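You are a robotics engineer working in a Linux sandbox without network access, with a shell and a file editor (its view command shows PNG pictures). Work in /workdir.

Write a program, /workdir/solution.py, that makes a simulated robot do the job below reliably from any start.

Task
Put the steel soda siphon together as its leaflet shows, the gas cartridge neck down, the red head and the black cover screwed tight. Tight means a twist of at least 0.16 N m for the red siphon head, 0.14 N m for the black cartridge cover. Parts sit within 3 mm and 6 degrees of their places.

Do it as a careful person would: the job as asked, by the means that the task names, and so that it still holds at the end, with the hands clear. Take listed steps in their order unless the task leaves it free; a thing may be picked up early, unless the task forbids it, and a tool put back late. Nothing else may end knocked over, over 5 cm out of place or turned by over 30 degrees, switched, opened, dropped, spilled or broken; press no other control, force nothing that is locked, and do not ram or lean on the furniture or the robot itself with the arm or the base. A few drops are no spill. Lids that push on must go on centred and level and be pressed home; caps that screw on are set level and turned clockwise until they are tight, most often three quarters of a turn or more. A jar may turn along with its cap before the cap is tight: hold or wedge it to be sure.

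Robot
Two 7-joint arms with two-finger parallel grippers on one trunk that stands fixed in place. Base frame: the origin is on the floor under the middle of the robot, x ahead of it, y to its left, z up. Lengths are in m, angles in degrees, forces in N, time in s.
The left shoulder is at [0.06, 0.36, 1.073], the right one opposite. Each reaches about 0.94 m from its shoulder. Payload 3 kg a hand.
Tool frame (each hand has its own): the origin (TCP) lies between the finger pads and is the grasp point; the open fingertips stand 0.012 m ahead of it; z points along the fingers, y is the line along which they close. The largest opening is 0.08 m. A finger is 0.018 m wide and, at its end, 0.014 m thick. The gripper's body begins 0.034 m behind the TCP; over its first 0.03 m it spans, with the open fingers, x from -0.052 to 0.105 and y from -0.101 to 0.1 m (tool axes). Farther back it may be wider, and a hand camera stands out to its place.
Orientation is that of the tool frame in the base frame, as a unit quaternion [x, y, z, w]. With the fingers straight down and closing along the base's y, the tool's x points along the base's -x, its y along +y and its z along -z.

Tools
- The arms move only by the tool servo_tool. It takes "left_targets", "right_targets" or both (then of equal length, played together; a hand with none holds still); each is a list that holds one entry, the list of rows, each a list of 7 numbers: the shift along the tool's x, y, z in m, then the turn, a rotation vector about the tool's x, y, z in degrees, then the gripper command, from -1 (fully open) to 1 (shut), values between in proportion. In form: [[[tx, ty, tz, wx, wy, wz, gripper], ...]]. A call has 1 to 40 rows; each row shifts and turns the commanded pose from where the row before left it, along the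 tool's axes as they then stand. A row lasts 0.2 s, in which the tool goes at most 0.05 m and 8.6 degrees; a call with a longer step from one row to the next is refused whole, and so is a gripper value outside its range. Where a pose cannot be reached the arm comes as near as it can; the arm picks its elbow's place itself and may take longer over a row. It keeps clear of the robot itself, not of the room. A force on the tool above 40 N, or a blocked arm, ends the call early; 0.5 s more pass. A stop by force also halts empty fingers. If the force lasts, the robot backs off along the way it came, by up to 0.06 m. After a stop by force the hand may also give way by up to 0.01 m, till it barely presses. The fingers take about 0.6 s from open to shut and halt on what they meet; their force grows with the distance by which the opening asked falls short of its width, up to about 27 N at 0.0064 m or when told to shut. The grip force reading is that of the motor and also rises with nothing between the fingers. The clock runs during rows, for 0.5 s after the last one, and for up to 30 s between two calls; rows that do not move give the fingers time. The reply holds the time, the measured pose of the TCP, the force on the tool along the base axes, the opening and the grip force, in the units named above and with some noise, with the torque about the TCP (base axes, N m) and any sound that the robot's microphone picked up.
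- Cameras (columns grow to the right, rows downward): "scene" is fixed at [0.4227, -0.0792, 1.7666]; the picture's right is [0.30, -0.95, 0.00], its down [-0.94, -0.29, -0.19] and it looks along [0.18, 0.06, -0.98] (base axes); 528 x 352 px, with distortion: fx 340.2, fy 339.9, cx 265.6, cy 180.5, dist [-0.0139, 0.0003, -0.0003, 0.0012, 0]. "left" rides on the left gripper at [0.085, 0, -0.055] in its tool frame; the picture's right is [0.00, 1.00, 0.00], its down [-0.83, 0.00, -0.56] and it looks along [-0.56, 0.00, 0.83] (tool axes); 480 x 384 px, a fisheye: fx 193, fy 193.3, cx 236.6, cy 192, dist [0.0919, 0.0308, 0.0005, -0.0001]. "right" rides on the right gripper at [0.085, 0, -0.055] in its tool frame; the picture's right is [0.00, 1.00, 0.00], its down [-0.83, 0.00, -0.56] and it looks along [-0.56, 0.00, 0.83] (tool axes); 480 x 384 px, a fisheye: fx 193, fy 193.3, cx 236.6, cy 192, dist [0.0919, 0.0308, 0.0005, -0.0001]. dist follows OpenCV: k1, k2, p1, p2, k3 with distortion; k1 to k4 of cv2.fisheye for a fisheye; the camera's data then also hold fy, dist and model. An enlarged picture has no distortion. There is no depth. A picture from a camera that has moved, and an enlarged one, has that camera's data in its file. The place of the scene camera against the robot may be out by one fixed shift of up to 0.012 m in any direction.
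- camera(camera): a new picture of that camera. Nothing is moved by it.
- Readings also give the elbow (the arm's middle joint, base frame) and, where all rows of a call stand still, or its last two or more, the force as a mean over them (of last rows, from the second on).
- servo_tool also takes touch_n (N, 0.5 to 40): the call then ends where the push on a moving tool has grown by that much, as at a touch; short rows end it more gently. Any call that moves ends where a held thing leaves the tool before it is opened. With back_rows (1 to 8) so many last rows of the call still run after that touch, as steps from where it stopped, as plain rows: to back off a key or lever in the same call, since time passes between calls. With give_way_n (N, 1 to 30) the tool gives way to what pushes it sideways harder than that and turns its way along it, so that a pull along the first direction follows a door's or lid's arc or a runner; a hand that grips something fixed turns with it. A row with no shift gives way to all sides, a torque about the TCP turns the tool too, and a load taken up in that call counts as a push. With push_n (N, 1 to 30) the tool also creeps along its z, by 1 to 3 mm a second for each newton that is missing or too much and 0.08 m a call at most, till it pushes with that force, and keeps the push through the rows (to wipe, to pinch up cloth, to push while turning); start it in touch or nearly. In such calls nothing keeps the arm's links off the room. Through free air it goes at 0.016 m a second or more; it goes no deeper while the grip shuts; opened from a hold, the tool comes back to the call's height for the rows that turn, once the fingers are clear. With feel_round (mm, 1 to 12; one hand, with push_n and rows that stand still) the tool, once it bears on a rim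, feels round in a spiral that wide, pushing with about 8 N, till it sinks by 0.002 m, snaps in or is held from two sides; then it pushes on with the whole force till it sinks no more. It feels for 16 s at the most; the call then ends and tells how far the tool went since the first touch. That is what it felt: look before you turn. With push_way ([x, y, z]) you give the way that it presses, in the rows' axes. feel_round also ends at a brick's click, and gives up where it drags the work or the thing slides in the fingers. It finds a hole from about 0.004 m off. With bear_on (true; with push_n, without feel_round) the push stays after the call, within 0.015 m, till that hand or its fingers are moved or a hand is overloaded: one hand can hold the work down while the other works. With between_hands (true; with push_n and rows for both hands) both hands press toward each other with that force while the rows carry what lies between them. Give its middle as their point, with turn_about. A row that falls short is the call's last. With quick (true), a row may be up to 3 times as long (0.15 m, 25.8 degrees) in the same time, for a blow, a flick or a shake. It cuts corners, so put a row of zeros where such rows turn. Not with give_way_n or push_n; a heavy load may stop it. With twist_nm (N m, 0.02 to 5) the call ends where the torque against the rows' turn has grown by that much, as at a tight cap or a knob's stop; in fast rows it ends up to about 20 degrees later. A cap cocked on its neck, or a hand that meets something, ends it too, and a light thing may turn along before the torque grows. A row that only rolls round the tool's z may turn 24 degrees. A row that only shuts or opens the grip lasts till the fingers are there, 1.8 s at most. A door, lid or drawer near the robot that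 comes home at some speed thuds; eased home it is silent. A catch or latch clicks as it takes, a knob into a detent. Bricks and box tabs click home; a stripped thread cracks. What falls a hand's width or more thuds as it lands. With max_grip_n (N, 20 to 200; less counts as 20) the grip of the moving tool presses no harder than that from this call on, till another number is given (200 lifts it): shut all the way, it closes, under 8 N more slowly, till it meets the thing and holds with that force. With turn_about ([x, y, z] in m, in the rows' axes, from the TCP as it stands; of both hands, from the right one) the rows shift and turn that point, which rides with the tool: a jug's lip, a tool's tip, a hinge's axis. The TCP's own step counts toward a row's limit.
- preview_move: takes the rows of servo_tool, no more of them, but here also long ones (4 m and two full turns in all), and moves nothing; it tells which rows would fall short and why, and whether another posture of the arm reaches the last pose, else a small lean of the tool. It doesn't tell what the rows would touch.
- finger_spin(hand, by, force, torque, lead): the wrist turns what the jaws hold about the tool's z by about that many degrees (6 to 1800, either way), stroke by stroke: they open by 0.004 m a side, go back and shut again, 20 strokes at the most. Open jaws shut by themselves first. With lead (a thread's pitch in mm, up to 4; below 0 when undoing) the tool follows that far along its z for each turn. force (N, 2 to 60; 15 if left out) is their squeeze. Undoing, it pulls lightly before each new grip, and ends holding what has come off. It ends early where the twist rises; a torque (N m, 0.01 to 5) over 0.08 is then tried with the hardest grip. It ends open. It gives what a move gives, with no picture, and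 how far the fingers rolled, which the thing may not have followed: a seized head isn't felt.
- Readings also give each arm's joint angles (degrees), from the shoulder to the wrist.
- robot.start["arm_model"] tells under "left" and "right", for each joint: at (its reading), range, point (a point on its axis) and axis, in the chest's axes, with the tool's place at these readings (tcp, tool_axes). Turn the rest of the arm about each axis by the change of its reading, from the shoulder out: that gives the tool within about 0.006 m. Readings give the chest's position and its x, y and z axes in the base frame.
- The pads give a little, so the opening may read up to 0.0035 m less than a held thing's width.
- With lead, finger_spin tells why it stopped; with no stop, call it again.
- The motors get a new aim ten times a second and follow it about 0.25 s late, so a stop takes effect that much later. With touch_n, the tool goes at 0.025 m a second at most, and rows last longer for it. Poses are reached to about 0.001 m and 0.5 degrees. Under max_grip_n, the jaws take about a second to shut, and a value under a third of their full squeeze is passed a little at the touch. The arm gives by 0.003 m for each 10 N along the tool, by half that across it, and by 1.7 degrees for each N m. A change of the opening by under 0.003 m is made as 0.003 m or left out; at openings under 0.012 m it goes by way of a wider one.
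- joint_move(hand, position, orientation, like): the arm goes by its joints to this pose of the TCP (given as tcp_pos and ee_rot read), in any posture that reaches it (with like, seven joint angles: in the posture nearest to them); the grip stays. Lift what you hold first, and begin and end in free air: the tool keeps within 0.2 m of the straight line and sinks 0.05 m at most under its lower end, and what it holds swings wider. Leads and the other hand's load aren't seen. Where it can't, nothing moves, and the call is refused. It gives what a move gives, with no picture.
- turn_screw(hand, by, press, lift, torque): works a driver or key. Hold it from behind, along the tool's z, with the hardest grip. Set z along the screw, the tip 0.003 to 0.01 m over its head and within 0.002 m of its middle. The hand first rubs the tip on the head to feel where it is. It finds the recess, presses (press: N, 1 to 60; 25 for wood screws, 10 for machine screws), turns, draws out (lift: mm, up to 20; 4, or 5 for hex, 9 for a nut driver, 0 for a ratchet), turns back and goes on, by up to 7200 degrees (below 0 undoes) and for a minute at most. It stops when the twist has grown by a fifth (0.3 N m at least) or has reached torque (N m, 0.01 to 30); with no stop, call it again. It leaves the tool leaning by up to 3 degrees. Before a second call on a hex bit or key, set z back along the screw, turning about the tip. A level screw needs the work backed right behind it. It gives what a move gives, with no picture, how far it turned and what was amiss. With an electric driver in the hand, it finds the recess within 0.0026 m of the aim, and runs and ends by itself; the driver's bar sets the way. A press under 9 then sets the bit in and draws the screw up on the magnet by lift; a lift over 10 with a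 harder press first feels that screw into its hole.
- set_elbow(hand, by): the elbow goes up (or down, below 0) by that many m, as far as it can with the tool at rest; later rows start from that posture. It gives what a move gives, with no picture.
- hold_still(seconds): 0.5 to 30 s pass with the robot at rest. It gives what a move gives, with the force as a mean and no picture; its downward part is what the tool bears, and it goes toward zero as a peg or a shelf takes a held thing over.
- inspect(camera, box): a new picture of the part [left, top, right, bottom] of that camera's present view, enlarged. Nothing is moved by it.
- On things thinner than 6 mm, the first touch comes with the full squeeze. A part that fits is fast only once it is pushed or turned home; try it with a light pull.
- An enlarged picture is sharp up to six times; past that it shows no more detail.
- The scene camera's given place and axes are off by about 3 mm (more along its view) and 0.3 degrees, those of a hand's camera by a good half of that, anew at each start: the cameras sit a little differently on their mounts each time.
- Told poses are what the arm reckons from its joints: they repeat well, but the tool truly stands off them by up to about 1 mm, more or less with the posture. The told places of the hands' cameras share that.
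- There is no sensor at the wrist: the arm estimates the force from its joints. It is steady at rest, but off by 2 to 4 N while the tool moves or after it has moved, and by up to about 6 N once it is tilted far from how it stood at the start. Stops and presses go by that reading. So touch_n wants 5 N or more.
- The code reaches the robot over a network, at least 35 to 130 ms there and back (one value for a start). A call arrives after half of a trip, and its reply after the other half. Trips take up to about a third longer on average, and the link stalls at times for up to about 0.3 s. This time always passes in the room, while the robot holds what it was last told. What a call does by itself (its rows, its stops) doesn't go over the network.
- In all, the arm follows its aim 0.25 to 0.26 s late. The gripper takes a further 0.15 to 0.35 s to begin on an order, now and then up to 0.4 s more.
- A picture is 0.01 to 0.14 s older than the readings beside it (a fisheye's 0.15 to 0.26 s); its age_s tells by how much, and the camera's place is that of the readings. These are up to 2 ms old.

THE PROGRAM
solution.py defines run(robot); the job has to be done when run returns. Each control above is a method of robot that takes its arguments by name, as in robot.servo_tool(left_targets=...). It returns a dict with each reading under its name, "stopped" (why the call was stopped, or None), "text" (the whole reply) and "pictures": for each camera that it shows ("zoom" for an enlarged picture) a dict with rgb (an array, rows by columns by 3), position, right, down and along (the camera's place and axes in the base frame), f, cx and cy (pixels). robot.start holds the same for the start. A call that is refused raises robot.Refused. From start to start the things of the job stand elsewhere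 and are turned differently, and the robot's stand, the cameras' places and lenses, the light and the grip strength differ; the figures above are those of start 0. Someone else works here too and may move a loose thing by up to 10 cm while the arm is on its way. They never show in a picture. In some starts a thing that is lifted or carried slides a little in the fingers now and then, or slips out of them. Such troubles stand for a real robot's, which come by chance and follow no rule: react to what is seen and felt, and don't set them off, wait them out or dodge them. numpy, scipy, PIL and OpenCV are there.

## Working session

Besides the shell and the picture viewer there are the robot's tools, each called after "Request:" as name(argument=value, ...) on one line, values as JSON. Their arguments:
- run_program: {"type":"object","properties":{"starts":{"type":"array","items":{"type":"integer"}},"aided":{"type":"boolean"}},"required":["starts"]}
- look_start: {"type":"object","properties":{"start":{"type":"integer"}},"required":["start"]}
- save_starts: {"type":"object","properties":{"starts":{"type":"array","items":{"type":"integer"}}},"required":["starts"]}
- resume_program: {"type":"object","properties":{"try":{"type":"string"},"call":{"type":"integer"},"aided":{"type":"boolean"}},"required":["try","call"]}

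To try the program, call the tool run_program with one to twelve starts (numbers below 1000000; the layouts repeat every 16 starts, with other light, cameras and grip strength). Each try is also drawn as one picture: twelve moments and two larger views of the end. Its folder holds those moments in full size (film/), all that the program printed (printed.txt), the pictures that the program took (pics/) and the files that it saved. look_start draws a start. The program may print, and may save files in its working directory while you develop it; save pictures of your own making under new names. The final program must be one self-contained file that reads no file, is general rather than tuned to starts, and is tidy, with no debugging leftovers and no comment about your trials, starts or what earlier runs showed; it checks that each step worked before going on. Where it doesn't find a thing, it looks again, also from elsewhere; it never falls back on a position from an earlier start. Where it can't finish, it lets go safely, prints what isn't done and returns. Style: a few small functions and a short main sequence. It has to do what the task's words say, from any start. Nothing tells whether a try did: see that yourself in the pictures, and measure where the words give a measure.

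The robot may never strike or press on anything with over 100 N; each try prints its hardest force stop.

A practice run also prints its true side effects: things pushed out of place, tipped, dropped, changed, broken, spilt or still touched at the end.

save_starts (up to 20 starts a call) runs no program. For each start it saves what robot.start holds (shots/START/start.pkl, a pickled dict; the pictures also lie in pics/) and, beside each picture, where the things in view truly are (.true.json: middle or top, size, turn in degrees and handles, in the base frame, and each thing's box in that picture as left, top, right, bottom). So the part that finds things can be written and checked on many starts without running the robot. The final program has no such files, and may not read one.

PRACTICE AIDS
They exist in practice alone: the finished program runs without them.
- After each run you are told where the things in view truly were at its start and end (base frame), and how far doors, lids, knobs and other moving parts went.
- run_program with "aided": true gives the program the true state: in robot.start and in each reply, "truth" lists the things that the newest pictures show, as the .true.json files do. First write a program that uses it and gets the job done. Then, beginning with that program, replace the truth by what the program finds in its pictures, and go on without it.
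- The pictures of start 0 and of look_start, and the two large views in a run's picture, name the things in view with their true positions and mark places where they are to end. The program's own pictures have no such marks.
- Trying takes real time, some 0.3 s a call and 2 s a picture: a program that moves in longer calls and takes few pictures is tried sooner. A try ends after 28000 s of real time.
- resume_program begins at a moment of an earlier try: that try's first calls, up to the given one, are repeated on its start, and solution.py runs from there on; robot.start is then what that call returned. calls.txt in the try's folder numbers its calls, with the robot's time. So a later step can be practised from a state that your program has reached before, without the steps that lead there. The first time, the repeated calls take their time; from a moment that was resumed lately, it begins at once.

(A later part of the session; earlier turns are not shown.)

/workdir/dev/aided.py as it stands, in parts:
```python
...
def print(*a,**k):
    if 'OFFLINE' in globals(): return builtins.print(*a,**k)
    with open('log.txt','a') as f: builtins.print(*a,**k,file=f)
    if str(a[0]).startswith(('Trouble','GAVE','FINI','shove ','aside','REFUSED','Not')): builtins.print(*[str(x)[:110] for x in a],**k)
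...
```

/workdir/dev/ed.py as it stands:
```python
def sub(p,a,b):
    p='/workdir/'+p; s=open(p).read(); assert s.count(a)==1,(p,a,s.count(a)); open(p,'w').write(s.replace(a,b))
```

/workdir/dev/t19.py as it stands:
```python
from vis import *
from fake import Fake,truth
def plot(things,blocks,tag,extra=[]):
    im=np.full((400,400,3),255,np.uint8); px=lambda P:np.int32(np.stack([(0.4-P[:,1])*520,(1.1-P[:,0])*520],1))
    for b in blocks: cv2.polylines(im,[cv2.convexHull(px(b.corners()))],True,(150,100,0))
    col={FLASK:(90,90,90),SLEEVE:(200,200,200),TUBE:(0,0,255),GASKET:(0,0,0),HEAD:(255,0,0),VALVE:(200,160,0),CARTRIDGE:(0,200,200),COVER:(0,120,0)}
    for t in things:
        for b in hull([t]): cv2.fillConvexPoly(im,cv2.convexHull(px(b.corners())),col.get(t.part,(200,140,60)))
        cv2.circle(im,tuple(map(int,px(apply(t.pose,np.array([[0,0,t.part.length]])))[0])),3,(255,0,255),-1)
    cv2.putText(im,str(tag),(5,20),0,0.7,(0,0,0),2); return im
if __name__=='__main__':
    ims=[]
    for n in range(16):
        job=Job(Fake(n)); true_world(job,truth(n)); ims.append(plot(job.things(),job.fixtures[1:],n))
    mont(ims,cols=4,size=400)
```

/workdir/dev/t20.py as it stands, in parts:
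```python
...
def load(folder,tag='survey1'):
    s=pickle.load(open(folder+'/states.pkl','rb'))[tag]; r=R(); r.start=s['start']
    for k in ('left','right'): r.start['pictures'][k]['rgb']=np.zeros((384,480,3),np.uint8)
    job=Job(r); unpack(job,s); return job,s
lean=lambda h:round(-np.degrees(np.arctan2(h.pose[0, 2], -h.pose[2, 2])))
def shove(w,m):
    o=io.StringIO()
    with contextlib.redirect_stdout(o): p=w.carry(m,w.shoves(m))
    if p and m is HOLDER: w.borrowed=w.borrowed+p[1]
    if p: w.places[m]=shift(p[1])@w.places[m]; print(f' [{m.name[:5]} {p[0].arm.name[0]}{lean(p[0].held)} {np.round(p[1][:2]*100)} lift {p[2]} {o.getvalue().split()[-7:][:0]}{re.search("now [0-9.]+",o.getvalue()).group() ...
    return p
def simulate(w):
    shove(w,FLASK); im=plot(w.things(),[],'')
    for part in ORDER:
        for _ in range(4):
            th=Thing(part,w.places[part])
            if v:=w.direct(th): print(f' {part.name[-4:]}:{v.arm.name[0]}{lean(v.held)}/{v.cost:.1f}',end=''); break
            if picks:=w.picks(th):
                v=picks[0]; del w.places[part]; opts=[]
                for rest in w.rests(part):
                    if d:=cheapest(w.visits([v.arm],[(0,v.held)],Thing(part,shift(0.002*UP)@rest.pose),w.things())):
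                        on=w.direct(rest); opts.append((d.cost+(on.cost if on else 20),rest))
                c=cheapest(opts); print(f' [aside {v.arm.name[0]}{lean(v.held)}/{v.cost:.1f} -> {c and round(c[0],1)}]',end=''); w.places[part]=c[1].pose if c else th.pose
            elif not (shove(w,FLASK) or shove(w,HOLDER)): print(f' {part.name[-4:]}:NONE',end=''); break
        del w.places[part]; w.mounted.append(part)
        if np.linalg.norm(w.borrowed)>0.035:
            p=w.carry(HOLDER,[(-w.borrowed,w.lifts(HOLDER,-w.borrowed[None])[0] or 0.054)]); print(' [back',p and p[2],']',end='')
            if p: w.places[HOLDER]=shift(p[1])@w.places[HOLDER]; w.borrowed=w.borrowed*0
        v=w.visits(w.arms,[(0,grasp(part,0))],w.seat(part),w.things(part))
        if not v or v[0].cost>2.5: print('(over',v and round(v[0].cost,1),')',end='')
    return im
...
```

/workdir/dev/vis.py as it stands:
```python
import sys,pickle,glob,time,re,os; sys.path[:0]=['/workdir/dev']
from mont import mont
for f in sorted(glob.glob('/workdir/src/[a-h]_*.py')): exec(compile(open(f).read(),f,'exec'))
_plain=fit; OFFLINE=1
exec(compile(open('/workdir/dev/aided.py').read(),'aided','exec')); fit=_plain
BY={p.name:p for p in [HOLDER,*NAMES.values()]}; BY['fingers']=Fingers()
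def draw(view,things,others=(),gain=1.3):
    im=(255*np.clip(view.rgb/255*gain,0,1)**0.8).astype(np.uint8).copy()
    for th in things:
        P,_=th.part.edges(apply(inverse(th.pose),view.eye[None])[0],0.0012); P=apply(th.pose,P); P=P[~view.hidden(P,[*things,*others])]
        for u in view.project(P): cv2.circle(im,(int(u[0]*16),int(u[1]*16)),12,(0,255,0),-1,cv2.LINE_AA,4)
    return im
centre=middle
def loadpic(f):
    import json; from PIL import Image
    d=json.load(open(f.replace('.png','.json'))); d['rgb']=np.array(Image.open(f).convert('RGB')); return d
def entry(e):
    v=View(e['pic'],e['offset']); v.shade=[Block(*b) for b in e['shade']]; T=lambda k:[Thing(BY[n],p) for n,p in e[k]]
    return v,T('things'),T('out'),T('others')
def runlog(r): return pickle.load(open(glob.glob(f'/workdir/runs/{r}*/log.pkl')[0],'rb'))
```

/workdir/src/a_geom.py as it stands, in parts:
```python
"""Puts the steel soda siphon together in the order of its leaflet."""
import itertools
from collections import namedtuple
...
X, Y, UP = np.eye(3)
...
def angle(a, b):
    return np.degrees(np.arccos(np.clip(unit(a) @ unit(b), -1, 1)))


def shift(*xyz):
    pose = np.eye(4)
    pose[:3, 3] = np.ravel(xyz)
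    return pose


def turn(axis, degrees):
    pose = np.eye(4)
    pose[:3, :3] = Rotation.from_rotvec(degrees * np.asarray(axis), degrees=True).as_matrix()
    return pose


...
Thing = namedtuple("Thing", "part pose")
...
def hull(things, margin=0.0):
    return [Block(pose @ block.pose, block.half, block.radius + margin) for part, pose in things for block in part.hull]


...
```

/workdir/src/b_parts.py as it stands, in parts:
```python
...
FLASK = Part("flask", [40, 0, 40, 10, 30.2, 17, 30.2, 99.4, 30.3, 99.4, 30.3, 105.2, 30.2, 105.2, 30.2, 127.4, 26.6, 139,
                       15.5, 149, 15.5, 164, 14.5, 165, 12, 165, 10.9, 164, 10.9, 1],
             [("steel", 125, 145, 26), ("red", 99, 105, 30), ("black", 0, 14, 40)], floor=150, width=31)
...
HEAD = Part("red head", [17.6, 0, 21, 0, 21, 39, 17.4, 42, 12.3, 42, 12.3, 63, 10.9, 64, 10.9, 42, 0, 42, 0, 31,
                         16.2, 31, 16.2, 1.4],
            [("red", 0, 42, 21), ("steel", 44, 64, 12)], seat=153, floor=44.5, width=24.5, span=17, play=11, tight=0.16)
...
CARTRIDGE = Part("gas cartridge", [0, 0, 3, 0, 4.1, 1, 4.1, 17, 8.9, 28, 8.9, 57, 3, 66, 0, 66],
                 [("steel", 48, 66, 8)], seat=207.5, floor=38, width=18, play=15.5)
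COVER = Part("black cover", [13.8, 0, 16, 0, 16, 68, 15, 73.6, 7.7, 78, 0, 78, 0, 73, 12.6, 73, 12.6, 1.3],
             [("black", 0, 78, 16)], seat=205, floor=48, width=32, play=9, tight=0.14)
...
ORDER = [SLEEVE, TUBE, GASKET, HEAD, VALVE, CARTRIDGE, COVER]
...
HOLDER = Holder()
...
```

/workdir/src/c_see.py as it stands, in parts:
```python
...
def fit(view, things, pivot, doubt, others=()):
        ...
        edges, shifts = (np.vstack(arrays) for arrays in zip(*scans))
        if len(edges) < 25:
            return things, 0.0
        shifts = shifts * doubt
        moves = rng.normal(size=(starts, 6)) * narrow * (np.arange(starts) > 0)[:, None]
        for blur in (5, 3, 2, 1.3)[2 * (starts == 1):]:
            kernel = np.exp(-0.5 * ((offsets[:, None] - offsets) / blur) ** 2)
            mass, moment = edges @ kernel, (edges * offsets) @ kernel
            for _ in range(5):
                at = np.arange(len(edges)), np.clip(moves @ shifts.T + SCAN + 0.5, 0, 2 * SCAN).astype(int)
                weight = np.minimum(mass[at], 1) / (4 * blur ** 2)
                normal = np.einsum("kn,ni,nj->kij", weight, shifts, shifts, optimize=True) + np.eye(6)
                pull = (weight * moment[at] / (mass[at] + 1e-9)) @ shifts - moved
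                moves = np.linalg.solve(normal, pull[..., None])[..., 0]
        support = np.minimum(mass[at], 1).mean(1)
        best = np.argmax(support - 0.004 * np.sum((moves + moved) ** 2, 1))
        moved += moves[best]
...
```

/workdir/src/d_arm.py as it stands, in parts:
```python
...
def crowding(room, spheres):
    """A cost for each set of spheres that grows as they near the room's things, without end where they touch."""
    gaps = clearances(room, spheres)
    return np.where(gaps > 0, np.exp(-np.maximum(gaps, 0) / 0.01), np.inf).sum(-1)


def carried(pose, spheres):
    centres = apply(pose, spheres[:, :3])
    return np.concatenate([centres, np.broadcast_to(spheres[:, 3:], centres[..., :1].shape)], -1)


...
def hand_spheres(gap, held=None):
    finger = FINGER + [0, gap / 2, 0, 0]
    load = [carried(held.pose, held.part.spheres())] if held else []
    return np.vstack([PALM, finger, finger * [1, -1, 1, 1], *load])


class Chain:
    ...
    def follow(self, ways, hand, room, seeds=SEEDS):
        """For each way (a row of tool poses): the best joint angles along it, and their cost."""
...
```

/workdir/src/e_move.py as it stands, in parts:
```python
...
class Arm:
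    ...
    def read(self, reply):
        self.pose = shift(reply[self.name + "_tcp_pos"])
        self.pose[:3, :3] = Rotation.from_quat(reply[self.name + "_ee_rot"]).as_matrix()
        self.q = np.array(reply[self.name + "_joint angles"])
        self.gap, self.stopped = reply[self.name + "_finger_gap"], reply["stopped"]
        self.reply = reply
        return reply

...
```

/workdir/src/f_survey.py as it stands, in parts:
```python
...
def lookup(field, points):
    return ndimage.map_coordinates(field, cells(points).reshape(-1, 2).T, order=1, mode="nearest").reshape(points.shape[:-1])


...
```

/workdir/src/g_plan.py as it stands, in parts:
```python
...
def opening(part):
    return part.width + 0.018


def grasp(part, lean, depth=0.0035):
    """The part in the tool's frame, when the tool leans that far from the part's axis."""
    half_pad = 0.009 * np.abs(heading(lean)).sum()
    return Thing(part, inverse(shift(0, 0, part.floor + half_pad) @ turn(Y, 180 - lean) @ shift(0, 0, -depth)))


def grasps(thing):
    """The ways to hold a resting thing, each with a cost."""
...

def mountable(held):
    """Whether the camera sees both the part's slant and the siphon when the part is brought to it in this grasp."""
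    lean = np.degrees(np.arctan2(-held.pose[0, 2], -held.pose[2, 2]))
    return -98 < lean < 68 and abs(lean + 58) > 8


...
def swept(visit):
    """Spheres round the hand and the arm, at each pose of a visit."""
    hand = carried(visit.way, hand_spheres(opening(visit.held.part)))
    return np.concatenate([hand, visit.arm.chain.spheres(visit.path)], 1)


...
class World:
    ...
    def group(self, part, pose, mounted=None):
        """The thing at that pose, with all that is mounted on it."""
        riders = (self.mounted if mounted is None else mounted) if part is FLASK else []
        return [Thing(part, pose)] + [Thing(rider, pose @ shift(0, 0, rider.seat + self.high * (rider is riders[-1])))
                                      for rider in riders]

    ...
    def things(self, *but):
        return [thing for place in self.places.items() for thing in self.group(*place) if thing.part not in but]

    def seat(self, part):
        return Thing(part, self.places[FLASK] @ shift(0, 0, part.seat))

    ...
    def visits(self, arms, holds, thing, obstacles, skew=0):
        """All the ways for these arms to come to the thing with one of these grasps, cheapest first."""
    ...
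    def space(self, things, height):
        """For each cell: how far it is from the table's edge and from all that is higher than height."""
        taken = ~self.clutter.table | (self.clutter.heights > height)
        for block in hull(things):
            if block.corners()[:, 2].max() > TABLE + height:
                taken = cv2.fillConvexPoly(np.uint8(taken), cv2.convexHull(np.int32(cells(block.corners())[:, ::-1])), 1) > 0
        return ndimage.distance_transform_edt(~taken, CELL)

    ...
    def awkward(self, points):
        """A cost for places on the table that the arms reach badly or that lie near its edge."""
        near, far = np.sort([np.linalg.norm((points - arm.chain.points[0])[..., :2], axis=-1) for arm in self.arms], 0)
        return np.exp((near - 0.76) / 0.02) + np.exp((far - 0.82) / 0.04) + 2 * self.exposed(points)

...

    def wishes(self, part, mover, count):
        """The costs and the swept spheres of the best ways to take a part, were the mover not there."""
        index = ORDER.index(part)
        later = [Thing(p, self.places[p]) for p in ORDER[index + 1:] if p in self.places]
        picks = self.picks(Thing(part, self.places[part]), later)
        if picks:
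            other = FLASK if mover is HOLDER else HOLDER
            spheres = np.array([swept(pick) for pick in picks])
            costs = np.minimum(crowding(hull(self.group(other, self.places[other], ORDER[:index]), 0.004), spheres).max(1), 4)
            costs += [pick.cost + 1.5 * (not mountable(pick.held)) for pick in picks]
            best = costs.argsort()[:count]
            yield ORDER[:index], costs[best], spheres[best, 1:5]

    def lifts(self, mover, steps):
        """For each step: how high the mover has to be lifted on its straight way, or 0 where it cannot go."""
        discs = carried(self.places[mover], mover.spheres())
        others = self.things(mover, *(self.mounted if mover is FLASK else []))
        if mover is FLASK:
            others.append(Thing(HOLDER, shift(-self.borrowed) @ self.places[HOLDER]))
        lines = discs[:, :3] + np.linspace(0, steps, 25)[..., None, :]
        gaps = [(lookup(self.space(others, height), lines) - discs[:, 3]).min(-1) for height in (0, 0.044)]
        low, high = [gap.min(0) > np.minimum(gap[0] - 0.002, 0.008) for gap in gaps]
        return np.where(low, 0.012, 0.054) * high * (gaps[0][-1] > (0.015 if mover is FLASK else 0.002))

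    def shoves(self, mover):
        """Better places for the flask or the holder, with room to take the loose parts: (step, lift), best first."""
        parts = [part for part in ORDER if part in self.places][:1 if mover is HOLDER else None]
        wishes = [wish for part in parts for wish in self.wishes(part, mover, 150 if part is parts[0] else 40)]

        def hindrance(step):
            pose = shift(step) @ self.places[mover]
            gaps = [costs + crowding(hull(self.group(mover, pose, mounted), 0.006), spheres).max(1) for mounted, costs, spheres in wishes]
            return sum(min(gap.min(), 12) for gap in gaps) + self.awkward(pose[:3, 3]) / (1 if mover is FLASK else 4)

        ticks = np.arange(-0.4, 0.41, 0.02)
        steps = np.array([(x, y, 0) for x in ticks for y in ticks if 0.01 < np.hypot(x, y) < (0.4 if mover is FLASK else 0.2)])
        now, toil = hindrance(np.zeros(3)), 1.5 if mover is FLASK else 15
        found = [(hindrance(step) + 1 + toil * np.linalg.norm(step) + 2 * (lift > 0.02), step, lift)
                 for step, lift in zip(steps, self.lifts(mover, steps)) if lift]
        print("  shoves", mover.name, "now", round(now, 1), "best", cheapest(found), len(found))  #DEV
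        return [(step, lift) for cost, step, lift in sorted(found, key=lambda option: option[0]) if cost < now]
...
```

View /tmp/c.png

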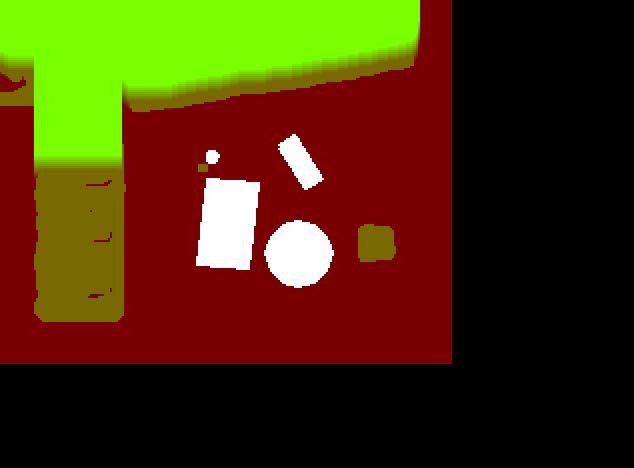

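View /workdir/runs/042_start49/film/00_0s.png

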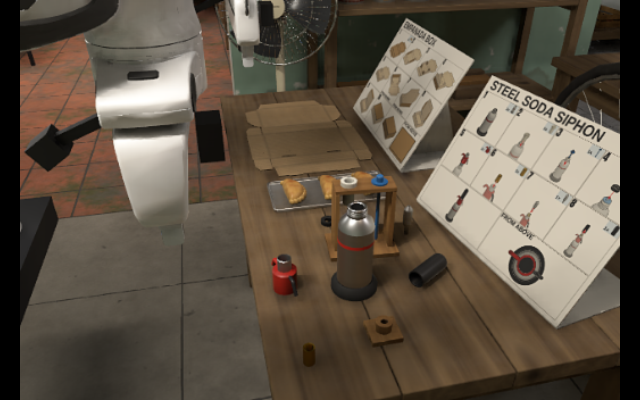

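```bash
cd /workdir/dev; cat > t24.py <<'P'
from t20 import *
a=sys.argv[1]
f=sorted(glob.glob(f'/workdir/runs/*_start{a}/survey1.pkl'))[-1][:-12]; job,s=load(f); w=job.world
for p in ORDER[:6]: del w.places[p]; w.mounted.append(p)
th=Thing(COVER,w.places[COVER])
for skew in (0,12,-12,24,-24,36,-36):
    pk=w.visits(w.arms,grasps(th),th,[],skew); print(skew,len(pk),[(v.arm.name[0],lean(v.held),round(float(v.cost),1),round(angle(v.way[3][:3,2],-UP))) for v in pk[:8]])
    pk=w.visits(w.arms,grasps(th),th,w.things(COVER,FLASK,*w.mounted),skew); print('   with holder',len(pk),[(v.arm.name[0],lean(v.held),round(float(v.cost),1)) for v in pk[:8]])
ticks = np.arange(-0.2, 0.21, 0.02); steps=np.array([(x,y,0) for x in ticks[::-1] for y in ticks[::-1]])
L=w.lifts(FLASK,steps).reshape(21,21)
wi=list(w.wishes(COVER,FLASK,150))
for i in range(21):
    row=''
    for j in range(21):
        st=steps[i*21+j]; pose=shift(st)@w.places[FLASK]
        g=min((c+crowding(hull(w.group(FLASK,pose,m),0.006),sp).max(1)).min() for m,c,sp in wi)
        row+=f"{min(g,99):3.0f}{'*' if L[i,j]>0.02 else '+' if L[i,j] else ' '}{float(w.awkward(pose[:3,3])):2.0f}|" if L[i,j] else f"{min(g,99):3.0f}   |"
    print(row)
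P
OMP_NUM_THREADS=1 python3 t24.py 49
```

```text
0 2 [('l', -135, 3.4, 46), ('l', -120, 4.6, 31)]
   with holder 2 [('l', -135, 3.8), ('l', -120, 5.3)]
12 0 []
   with holder 0 []
-12 8 [('l', -135, 2.3, 45), ('l', -120, 2.6, 31), ('l', 120, 2.7, 31), ('l', -135, 2.7, 45), ('l', -120, 2.9, 31), ('l', -135, 2.9, 46), ('l', 120, 3.0, 31), ('l', -135, 4.8, 46)]
   with holder 3 [('l', -135, 3.3), ('l', -135, 3.5), ('l', -135, 5.2)]
24 0 []
   with holder 0 []
-24 12 [('l', -135, 2.3, 45), ('l', 120, 2.4, 30), ('l', 120, 2.4, 31), ('l', -120, 2.5, 30), ('l', -120, 2.5, 31), ('l', 120, 2.7, 30), ('l', -135, 2.8, 45), ('l', 120, 2.8, 31)]
   with holder 0 []
36 0 []
   with holder 0 []
-36 16 [('l', 120, 2.0, 30), ('l', -120, 2.2, 30), ('l', 120, 2.5, 31), ('l', 120, 2.5, 30), ('l', -120, 2.6, 31), ('l', -120, 2.6, 30), ('l', 120, 2.8, 31), ('l', 120, 2.9, 31)]
   with holder 0 []
  5   |  5   |  5   |  5   |  5   |  5   |  5   |  6   |  6   |  7   |  7   |  7   | 99   |  7*12737|  6*8882|  6*6317|  6*4589|  6*3409|  5*2597|  5   |  5   |
  5   |  5   |  5   |  5   |  5   |  5   |  6   |  6   | 99   | 99   | 99   | 99   | 99   | 99   | 99*3498| 99*2475| 99*1792|  7*1330|  6*1016|  5   |  5   |
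  5   |  5   |  5   |  5   |  5   |  5   |  6   | 99   | 99   | 99   | 99   | 99   | 99   | 99   | 99*1384| 99*975| 99*705| 99*525|  7*404|  6   |  5   |
  5   |  5   |  5   |  5   |  5   |  6   |  7   | 99   | 99   | 99   | 99   | 99   | 99   | 99   | 99   | 99*387| 99*280| 99*210| 99*165|  6   |  5   |
  5   |  5   |  5   |  5   |  5   |  6   | 99   | 99   | 99   | 99   | 99   | 99   | 99   | 99   | 99   | 99*155| 99*113| 99*86| 99*70|  8   |  6   |
  5   |  5   |  5   |  5   |  5   |  6   | 99   | 99   | 99   | 99   | 99   | 99   | 99   | 99   | 99   | 99*63| 99*47| 99*37| 99*31| 99   |  7   |
  5   |  5   |  5   |  5   |  6   | 99   | 99   | 99   | 99   | 99   | 99   | 99   | 99   | 99   | 99   | 99   | 99   | 99   | 99   | 99   |  8   |
  5   |  5   |  5   |  5   |  6   | 99   | 99   | 99   | 99   | 99   | 99   | 99   | 99   | 99   | 99   | 99   | 99   | 99   | 99   | 99   |  8   |
  5   |  5   |  5   |  5   | 99   | 99   | 99   | 99   | 99   | 99   | 99+ 5| 99+ 6| 99   | 99   | 99   | 99   | 99   | 99   | 99   | 99   |  7   |
  5   |  5   |  5   |  5   |  6   | 99   | 99   | 99   | 99   | 99   | 99+ 2| 99+ 3| 99   | 99   | 99   | 99   | 99   | 99   | 99   | 99   |  7   |
  5   |  5   |  5   |  5   |  6   | 99   | 99   | 99   | 99   | 99   | 99+ 1| 99+ 1| 99   | 99   | 99   | 99   | 99   | 99   | 99   |  7   |  7   |
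  5   |  5   |  5   |  5   |  6   | 99   | 99   | 99   | 99   | 99   | 99+ 1| 99+ 1| 99   | 99   | 99   | 99   | 99   | 99   |  7   |  7   |  7   |
  5   |  5   |  5   |  5   |  6   | 99   | 99   | 99   | 99   | 99+ 1| 99+ 1| 99+ 1| 99+ 1| 99   | 99   | 99   | 99   | 99   |  8   |  7   |  7   |
  5   |  5   |  5   |  5   |  6   | 99   | 99   | 99   | 99   | 99+ 1| 99+ 1| 99+ 1| 99+ 1| 99+ 1| 99   | 99   | 99   | 99   |  8   |  7   |  7   |
  5   |  5   |  5   |  5   |  6   | 99   | 99* 1| 99* 1| 99+ 1| 99+ 1| 99+ 1| 99+ 1| 99+ 1| 99+ 1| 99+ 1| 99+ 1| 99* 1| 99* 1| 99* 1|  7   |  6   |
  5   |  5   |  5   |  5   |  6   | 99* 1| 99* 1| 99+ 1| 99+ 1| 99+ 1| 99+ 1| 99+ 1| 99+ 1| 99+ 1| 99+ 1| 99+ 1| 99+ 1| 99* 1| 99* 1|  7   |  6   |
  5   |  5   |  5   |  5   |  6   |  7   | 99   | 99   | 99   | 99   | 99   | 99   | 99   | 99   | 99   | 99   | 99   | 99   | 99   |  7   |  6   |
  5   |  5   |  5   |  5   |  6   | 99   | 99   | 99   | 99   | 99   | 99   | 99   | 99   | 99   | 99   | 99   | 99   | 99   |  8   |  7   |  6   |
  5   |  5   |  5   |  6   | 99   | 99   | 99   | 99   | 99   | 99   | 99   | 99   | 99   | 99   | 99   | 99   | 99   | 99   |  7   |  6   |  5   |
  5   |  5   |  6   |  7   | 99   | 99   | 99   | 99   | 99   | 99   | 99   | 99   | 99   | 99   | 99   | 99   | 99   | 99   |  6   |  5   |  5   |
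  5   |  5   |  6   | 99   | 99   | 99   | 99   | 99   | 99   | 99   | 99   | 99   | 99   | 99   | 99   | 99   | 99   |  6   |  5   |  5   |  5   |
```

```bash
cd /workdir; python3 - <<'P'
import sys; sys.path.insert(0,'dev')
from ed import sub
s=open('src/g_plan.py').read()
i=s.index('    def wishes(self')
s=s[:i]+'''    def wishes(self, part, mover, count):
        """The best ways to take a part were the mover not there, and to take the holder if that blocks them all."""
        mounted, other = ORDER[:ORDER.index(part)], FLASK if mover is HOLDER else HOLDER
        later = [Thing(p, self.places[p]) for p in ORDER[len(mounted) + 1:] if p in self.places]
        for wanted in (part, HOLDER):
            if not (picks := self.picks(Thing(wanted, self.places[wanted]), later)):
                return
            spheres = np.array([swept(pick) for pick in picks])
            blocked = crowding(hull(self.group(other, self.places[other], mounted), 0.004), spheres).max(1)
            costs = np.minimum(blocked, 4 * (wanted is part)) + [pick.cost + 1.5 * (not mountable(pick.held)) for pick in picks]
            best = costs.argsort()[:count]
            yield mounted, costs[best], spheres[best, 1:5]
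            if mover is HOLDER or blocked.min() < np.inf:
                return

    def beside(self, mover):
        return self.things(mover, *(self.mounted if mover is FLASK else []))

    def tracks(self, mover, steps):
        """The ways low over the table by which the mover can make these steps, straight or round a corner."""
        discs, others = carried(self.places[mover], mover.spheres()), self.beside(mover)
        if mover is FLASK:
            others.append(Thing(HOLDER, shift(-self.borrowed) @ self.places[HOLDER]))
        tracks = np.array([[0 * step, step * bend, step] for step in steps for bend in (0.5, X, Y)])
        lines = discs[:, :3] + np.vstack([np.linspace(tracks[:, k], tracks[:, k + 1], 15) for k in (0, 1)])[..., None, :]
        gaps = [(lookup(self.space(others, height), lines) - discs[:, 3]).min(-1) for height in (0, 0.044)]
        low, high = [gap.min(0) > np.minimum(gap[0] - 0.002, 0.008) for gap in gaps]
        tracks[..., 2] = np.where(low, 0.012, 0.054)[:, None]
        return tracks[high & (gaps[0][-1] > (0.015 if mover is FLASK else 0.002))]

    def shoves(self, mover):
        """The tracks to places for the flask or the holder that leave more room to take the loose parts, best first."""
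        parts = [part for part in ORDER if part in self.places][:1 if mover is HOLDER else None]
        wishes = [wish for part in parts for wish in self.wishes(part, mover, 150 if part is parts[0] else 40)]

        @functools.cache
        def hindrance(x, y):
            pose = shift(x, y, 0) @ self.places[mover]
            gaps = [costs + crowding(hull(self.group(mover, pose, mounted), 0.006), spheres).max(1)
                    for mounted, costs, spheres in wishes]
            return sum(min(gap.min(), 12) for gap in gaps) + self.awkward(pose[:3, 3]) / (1 if mover is FLASK else 4)

        ticks, toil = np.arange(-0.4, 0.41, 0.02), 1.5 if mover is FLASK else 15
        steps = [(x, y, 0) for x in ticks for y in ticks if 0.01 < np.hypot(x, y) < (0.4 if mover is FLASK else 0.2)]
        tracks = self.tracks(mover, np.array(steps))
        costs = np.array([hindrance(*track[-1, :2]) + 1 + toil * length(track) + 2 * (track[0, 2] > 0.02) for track in tracks])
        print("  shoves", mover.name, "now", round(hindrance(0, 0), 1), "best", np.sort(costs)[:1], len(costs))  #DEV
        return [tracks[k] for k in costs.argsort() if costs[k] < hindrance(0, 0)]

    def carry(self, mover, tracks):
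        """The first of these tracks that an arm can take the mover along, with the visit for it, if there is one."""
        handle = self.seat(HEAD) if mover is FLASK and HEAD in self.mounted else Thing(mover, self.places[mover])
        picks = self.picks(handle)[:24] if len(tracks) else []
        for track, pick in itertools.product(tracks[:16], picks):
            passed = np.vstack([np.linspace(a, b, 4) for a, b in zip(track, track[1:])])
            way = [shift(point) @ pick.way[3] for point in passed] + [shift(*track[-1, :2], 0) @ pose for pose in pick.way[3::-1]]
            room, hand = self.room(pick.arm, self.beside(mover)), hand_spheres(opening(handle.part))
            if pick.arm.chain.follow(np.array([way]), hand, room, pick.path[3:4])[1][0] < pick.cost + 2:
                return pick, track
'''
open('src/g_plan.py','w').write(s)
sub('src/a_geom.py','import itertools','import functools\nimport itertools')
sub('src/a_geom.py','def shift(*xyz):','def length(line):\n    return np.linalg.norm(np.diff(line, axis=0), axis=1).sum()\n\n\ndef shift(*xyz):')
sub('src/g_plan.py','''def mountable(held):
    """Whether the camera sees both the part's slant and the siphon when the part is brought to it in this grasp."""
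    lean = np.degrees(np.arctan2(-held.pose[0, 2], -held.pose[2, 2]))
    return -98 < lean < 68 and abs(lean + 58) > 8
''','''def leaning(held):
    return np.degrees(np.arctan2(-held.pose[0, 2], -held.pose[2, 2]))


def mountable(held):
    """Whether the camera sees both the part's slant and the siphon when the part is brought to it in this grasp."""
    return -98 < leaning(held) < 68 and abs(leaning(held) + 58) > 8
''')
s=open('dev/t20.py').read()
s=s.replace('''    if p and m is HOLDER: w.borrowed=w.borrowed+p[1]
    if p: w.places[m]=shift(p[1])@w.places[m]; print(f' [{m.name[:5]} {p[0].arm.name[0]}{lean(p[0].held)} {np.round(p[1][:2]*100)} lift {p[2]} {o.getvalue().split()[-7:][:0]}{re.search("now [0-9.]+",o.getvalue()).group()}]',end='')''',
'''    if p:
        st=p[1][-1]*[1,1,0]
        if m is HOLDER: w.borrowed=w.borrowed+st
        w.places[m]=shift(st)@w.places[m]; print(f' [{m.name[:5]} {p[0].arm.name[0]}{lean(p[0].held)} {np.round(st[:2]*100)} via {np.round(p[1][1]*100)} {re.search("now [0-9.]+",o.getvalue()).group()}]',end='')''')
s=s.replace('''p=w.carry(HOLDER,[(-w.borrowed,w.lifts(HOLDER,-w.borrowed[None])[0] or 0.054)]); print(' [back',p and p[2],']',end='')
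            if p: w.places[HOLDER]=shift(p[1])@w.places[HOLDER]''','''p=w.carry(HOLDER,w.tracks(HOLDER,-w.borrowed[None])); print(' [back',p and p[1][1],']',end='')
            if p: w.places[HOLDER]=shift(p[1][-1]*[1,1,0])@w.places[HOLDER]''').replace("range(4)","range(5)")
open('dev/t20.py','w').write(s)
P
cd dev; (OMP_NUM_THREADS=1 timeout 500 python3 t20.py 49 34 53 55 > /tmp/p1.txt 2>&1 &) ; OMP_NUM_THREADS=1 timeout 500 python3 t20.py 52 57 64 51 > /tmp/p2.txt 2>&1; sleep 25; cat /tmp/p1.txt /tmp/p2.txt
```

```text
49 1: eeve:l15/2.0 tube:l15/1.6 sket:l0/4.9 head:l-30/1.3 alve:l-15/1.4 [flask l15 [-10.  14.] via [-10.   0.   1.] now 30.1] [tube  l-15 [-4. -6.] via [-2. -3.  1.] now 13.7] idge:l30/2.1 [back None ] over:NONE [back None ] 28 s
34 2: [flask l15 [-10. -16.] via [-5. -8.  5.] now 30.2] eeve:l0/1.9 tube:l15/1.7 sket:l-30/4.7 head:r60/2.6 alve:l-15/1.6 idge:l-45/2.1 [flask l-60 [ 4. 22.] via [ 2. 11.  1.] now 12.8] over:r-75/3.1 22 s
53 5: [flask l15 [-12.   2.] via [-6.  1.  1.] now 26.1] eeve:l-15/2.0 tube:l30/1.8 sket:r-15/5.1 head:l45/3.5 alve:r-15/1.5 idge:r15/0.8 over:r60/6.9 18 s
52 4: [flask r15 [-2.  4.] via [-1.  2.  1.] now 27.7] eeve:r15/2.1 tube:l15/1.7 sket:r-45/3.9 head:l-75/3.3 [flask r15 [-14. -16.] via [-7. -8.  1.] now 16.3] [aside r-60/6.5 -> 2.7] alve:r-15/1.8 idge:r-15/1.0 over:r-90/3.9 28 s
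57 9: [flask r15 [-16.  18.] via [-16.   0.   5.] now 19.3] eeve:l-30/2.2 tube:l30/2.0 sket:r-45/4.1 head:l-15/1.2 alve:r0/1.6 idge:r15/0.8 over:r-90/3.2 18 s
64 0: [flask r0 [2. 8.] via [1. 4. 1.] now 18.0] eeve:l0/2.0 tube:l15/1.7 sket:r-45/3.9 head:r-90/3.2 alve:l-15/1.3 idge:l15/0.7 over:l60/2.6 19 s
51 3: [flask l0 [-10.  -6.] via [-5. -3.  1.] now 21.2] eeve:l0/1.9 tube:l15/1.7 sket:r-45/4.0 head:l-75/3.4 alve:l-15/3.3 idge:r30/1.4 over:l45/4.3 16 s
```

```bash
cd /workdir/dev; cat > t25.py <<'P'
from t20 import *
a=sys.argv[1]
f=sorted(glob.glob(f'/workdir/runs/*_start{a}/survey1.pkl'))[-1][:-12]; job,s=load(f); w=job.world
for p in ORDER[:5]: del w.places[p]; w.mounted.append(p)
wi=list(w.wishes(CARTRIDGE,HOLDER,150))
ticks=np.arange(-0.12,0.121,0.02)
for yaw in (0,20,-20):
  print('yaw',yaw)
  for x in ticks[::-1][5:]:
    print(f'{x:5.2f}',' '.join(f"{min(99,min((c+crowding(hull([Thing(HOLDER,shift(x,y,0)@w.places[HOLDER]@turn(UP,yaw))],0.006),sp).max(1)).min() for m,c,sp in wi)):4.1f}" for y in ticks[::-1]))
w.places[FLASK]=shift(-0.1,0.14,0)@w.places[FLASK]; w.borrowed=np.array([-0.04,-0.06,0]); w.places[HOLDER]=shift(w.borrowed)@w.places[HOLDER]
del w.places[CARTRIDGE]; w.mounted.append(CARTRIDGE)
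print(w.tracks(HOLDER,-w.borrowed[None])); print([(lean(v.held),round(float(v.cost),1)) for v in w.picks(Thing(HOLDER,w.places[HOLDER]))])
P
OMP_NUM_THREADS=1 python3 t25.py 49
```

```text
yaw 0
 0.02  5.8  8.6 99.0 99.0 99.0 99.0 99.0 99.0 99.0  1.3  0.9  0.9  0.9
 0.00  5.8  8.7 99.0 99.0 99.0 99.0 99.0 99.0 99.0  1.2  0.9  0.9  0.9
-0.02  5.9 99.0 99.0 99.0 99.0 99.0 99.0 99.0 99.0  1.2  0.9  0.9  0.9
-0.04  3.4 99.0 99.0 99.0 99.0 99.0 99.0 99.0 99.0  1.1  0.9  0.9  0.9
-0.06  1.6  1.7 99.0 99.0 99.0 99.0 99.0 99.0  1.7  1.0  0.9  0.9  0.9
-0.08  1.1  1.2  1.5  1.8  5.9 99.0  5.6  1.3  1.0  0.9  0.9  0.9  0.9
-0.10  1.1  1.1  1.1  1.1  1.1  1.2  1.1  0.9  0.9  0.9  0.9  0.9  0.9
-0.12  1.0  1.0  1.0  1.0  0.9  0.9  0.9  0.9  0.9  0.9  0.9  0.9  0.9
yaw 20
 0.02  5.9 99.0 99.0 99.0 99.0 99.0 99.0 99.0 99.0  1.3  0.9  0.9  0.9
 0.00  5.7  8.7 99.0 99.0 99.0 99.0 99.0 99.0 99.0  1.5  1.0  0.9  0.9
-0.02  5.6  8.1 99.0 99.0 99.0 99.0 99.0 99.0 99.0 99.0  1.0  0.9  0.9
-0.04  3.4  3.7 99.0 99.0 99.0 99.0 99.0 99.0 99.0 99.0  1.0  0.9  0.9
-0.06  1.5  1.2  1.8  2.1 99.0 99.0 99.0 99.0 99.0  1.3  1.0  0.9  0.9
-0.08  1.1  1.1  1.4  1.5  6.0 99.0  5.8  1.4  1.1  0.9  0.9  0.9  0.9
-0.10  1.1  1.1  1.1  1.1  1.2  1.1  1.0  1.0  0.9  0.9  0.9  0.9  0.9
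-0.12  1.0  1.0  1.0  1.0  1.0  0.9  0.9  0.9  0.9  0.9  0.9  0.9  0.9
yaw -20
 0.02  6.0  8.6 99.0 99.0 99.0 99.0 99.0 99.0 99.0  1.7  1.0  0.9  0.9
 0.00  7.8 99.0 99.0 99.0 99.0 99.0 99.0 99.0 99.0  1.2  0.9  0.9  0.9
-0.02  8.5 99.0 99.0 99.0 99.0 99.0 99.0 99.0  1.8  1.0  0.9  0.9  0.9
-0.04  3.5 99.0 99.0 99.0 99.0 99.0 99.0 99.0  1.2  0.9  0.9  0.9  0.9
-0.06  1.4  1.9  2.1 99.0 99.0 99.0 99.0  1.8  1.0  0.9  0.9  0.9  0.9
-0.08  1.1  1.2  1.4  1.6  2.0 99.0  1.4  1.1  0.9  0.9  0.9  0.9  0.9
-0.10  1.1  1.1  1.0  1.1  1.3  1.1  1.0  0.9  0.9  0.9  0.9  0.9  0.9
-0.12  1.0  1.0  1.0  0.9  0.9  0.9  0.9  0.9  0.9  0.9  0.9  0.9  0.9
[[[0.   0.   0.01]
  [0.02 0.03 0.01]
  [0.04 0.06 0.01]]

 [[0.   0.   0.01]
  [0.04 0.   0.01]
  [0.04 0.06 0.01]]]
[(15, 1.3)]
```

```bash
cd /workdir/dev; cat > t26.py <<'P'
from t20 import *
a=sys.argv[1]
f=sorted(glob.glob(f'/workdir/runs/*_start{a}/survey1.pkl'))[-1][:-12]; job,s=load(f); w=job.world
for p in ORDER[:6]: del w.places[p]; w.mounted.append(p)
home=w.places[HOLDER]; F=w.places[FLASK]
for fs in ((-0.1,0.14),(-0.1,0.16),(-0.1,0.18),(-0.1,0.2),(-0.1,-0.16)):
  w.places[FLASK]=shift(*fs,0)@F
  for b in ((0,0),(-0.02,-0.03),(-0.04,-0.06),(0,-0.06)):
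    w.places[HOLDER]=shift(*b,0)@home
    print(fs,b,[(v.arm.name[0],lean(v.held),round(float(v.way[3][0,0]),1),round(float(v.cost),1)) for v in w.picks(Thing(HOLDER,w.places[HOLDER]))], 'cover',[round(float(v.cost),1) for v in w.picks(Thing(COVER,w.places[COVER]))][:2])
print([(v.arm.name[0],lean(v.held),round(float(v.way[3][0,0]),1),round(float(v.cost),1)) for v in w.picks(Thing(HOLDER,home),[])])
P
OMP_NUM_THREADS=1 python3 t26.py 49
```

```text
(-0.1, 0.14) (0, 0) [] cover [3.9, 5.4]
(-0.1, 0.14) (-0.02, -0.03) [] cover []
(-0.1, 0.14) (-0.04, -0.06) [('l', 15, -1.0, 1.3)] cover []
(-0.1, 0.14) (0, -0.06) [('l', 15, -1.0, 1.0), ('l', 30, -0.9, 3.2)] cover []
(-0.1, 0.16) (0, 0) [] cover [3.8, 5.3]
(-0.1, 0.16) (-0.02, -0.03) [] cover []
(-0.1, 0.16) (-0.04, -0.06) [('l', 15, -1.0, 0.4), ('l', -15, 1.0, 0.8), ('r', 30, -0.9, 2.4), ('r', -30, 0.9, 2.4), ('l', 30, -0.9, 3.2)] cover []
(-0.1, 0.16) (0, -0.06) [('l', 15, -1.0, 0.3), ('l', -15, 1.0, 0.6), ('l', 30, -0.9, 1.6)] cover []
(-0.1, 0.18) (0, 0) [] cover [3.8, 5.3]
(-0.1, 0.18) (-0.02, -0.03) [('l', 15, -1.0, 0.6), ('l', -15, 1.0, 0.9), ('l', 30, -0.9, 2.5)] cover []
(-0.1, 0.18) (-0.04, -0.06) [('l', 15, -1.0, 0.3), ('l', -15, 1.0, 0.4), ('r', 30, -0.9, 1.5), ('r', -30, 0.9, 1.6), ('l', 30, -0.9, 2.2), ('l', -30, 0.9, 2.9)] cover []
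(-0.1, 0.18) (0, -0.06) [('l', 15, -1.0, 0.3), ('l', -15, 1.0, 0.4), ('l', 30, -0.9, 1.3), ('r', -45, 0.7, 1.7), ('r', 45, -0.7, 2.0), ('l', 45, -0.7, 3.9)] cover []
(-0.1, 0.2) (0, 0) [('l', 15, -1.0, 0.8), ('l', -15, 1.0, 1.2), ('l', 30, -0.9, 3.2)] cover [3.8, 5.3]
(-0.1, 0.2) (-0.02, -0.03) [('l', 15, -1.0, 0.3), ('l', -15, 1.0, 0.4), ('l', 30, -0.9, 1.9)] cover []
(-0.1, 0.2) (-0.04, -0.06) [('l', 15, -1.0, 0.2), ('l', -15, 1.0, 0.3), ('r', 30, -0.9, 1.1), ('r', -30, 0.9, 1.1), ('r', -45, 0.7, 1.7), ('l', 30, -0.9, 1.8), ('l', -30, 0.9, 1.9), ('r', 45, -0.7, 2.1), ('l', 45, -0.7, 3.7)] cover []
(-0.1, 0.2) (0, -0.06) [('l', 15, -1.0, 0.3), ('l', -15, 1.0, 0.4), ('r', -45, 0.7, 0.9), ('r', 45, -0.7, 1.1), ('l', 30, -0.9, 1.3), ('l', -30, 0.9, 1.7), ('l', 45, -0.7, 2.8)] cover []
(-0.1, -0.16) (0, 0) [('l', 15, -1.0, 0.1), ('l', -15, 1.0, 0.3), ('r', -75, 0.3, 1.1), ('r', -60, 0.5, 1.3), ('l', -30, 0.9, 1.4), ('r', 60, -0.5, 1.5), ('r', -90, 0.0, 1.5), ('l', 30, -0.9, 1.6), ('l', 45, -0.7, 2.4), ('l', -45, 0.7, 2.4), ('r', 75, -0.3, 3.3)] cover [6.4]
(-0.1, -0.16) (-0.02, -0.03) [('l', 15, -1.0, 0.2), ('l', -15, 1.0, 0.2), ('r', -60, 0.5, 0.6), ('r', -75, 0.3, 0.7), ('r', -45, 0.7, 0.8), ('r', 45, -0.7, 0.8), ('r', -90, 0.0, 1.0), ('l', -30, 0.9, 1.4), ('l', 30, -0.9, 1.6), ('r', 60, -0.5, 2.0), ('l', 45, -0.7, 2.4), ('l', -75, 0.3, 2.4), ('l', -45, 0.7, 2.4), ('r', 75, -0.3, 3.9), ('l', 90, 0.0, 3.9)] cover []
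(-0.1, -0.16) (-0.04, -0.06) [('l', 15, -1.0, 0.2), ('l', -15, 1.0, 0.3), ('r', -45, 0.7, 0.5), ('r', -60, 0.5, 0.6), ('r', -75, 0.3, 0.7), ('r', 30, -0.9, 0.9), ('r', -30, 0.9, 0.9), ('r', -90, 0.0, 0.9), ('r', 45, -0.7, 1.0), ('l', -30, 0.9, 1.4), ('l', 30, -0.9, 1.6), ('l', -75, 0.3, 1.8), ('l', 45, -0.7, 2.5), ('l', -90, 0.0, 2.5), ('r', 60, -0.5, 2.6), ('r', 75, -0.3, 4.6)] cover []
(-0.1, -0.16) (0, -0.06) [('l', 15, -1.0, 0.3), ('l', -15, 1.0, 0.4), ('r', -45, 0.7, 0.6), ('r', -60, 0.5, 0.8), ('r', 45, -0.7, 0.9), ('r', -75, 0.3, 1.0), ('l', -30, 0.9, 1.1), ('r', -90, 0.0, 1.1), ('l', 30, -0.9, 1.3), ('l', -75, 0.3, 1.9), ('r', 60, -0.5, 2.4), ('l', -45, 0.7, 2.4), ('l', 45, -0.7, 2.5), ('l', -90, 0.0, 2.7), ('l', 90, 0.0, 3.6), ('l', 75, -0.3, 3.9)] cover []
[('l', 15, -1.0, 0.1), ('l', -15, 1.0, 0.3), ('r', -75, 0.3, 1.1), ('r', -60, 0.5, 1.3), ('l', -30, 0.9, 1.4), ('r', 60, -0.5, 1.5), ('r', -90, 0.0, 1.5), ('l', 30, -0.9, 1.6), ('l', 45, -0.7, 2.4), ('l', -45, 0.7, 2.4), ('r', 75, -0.3, 3.3)]
```

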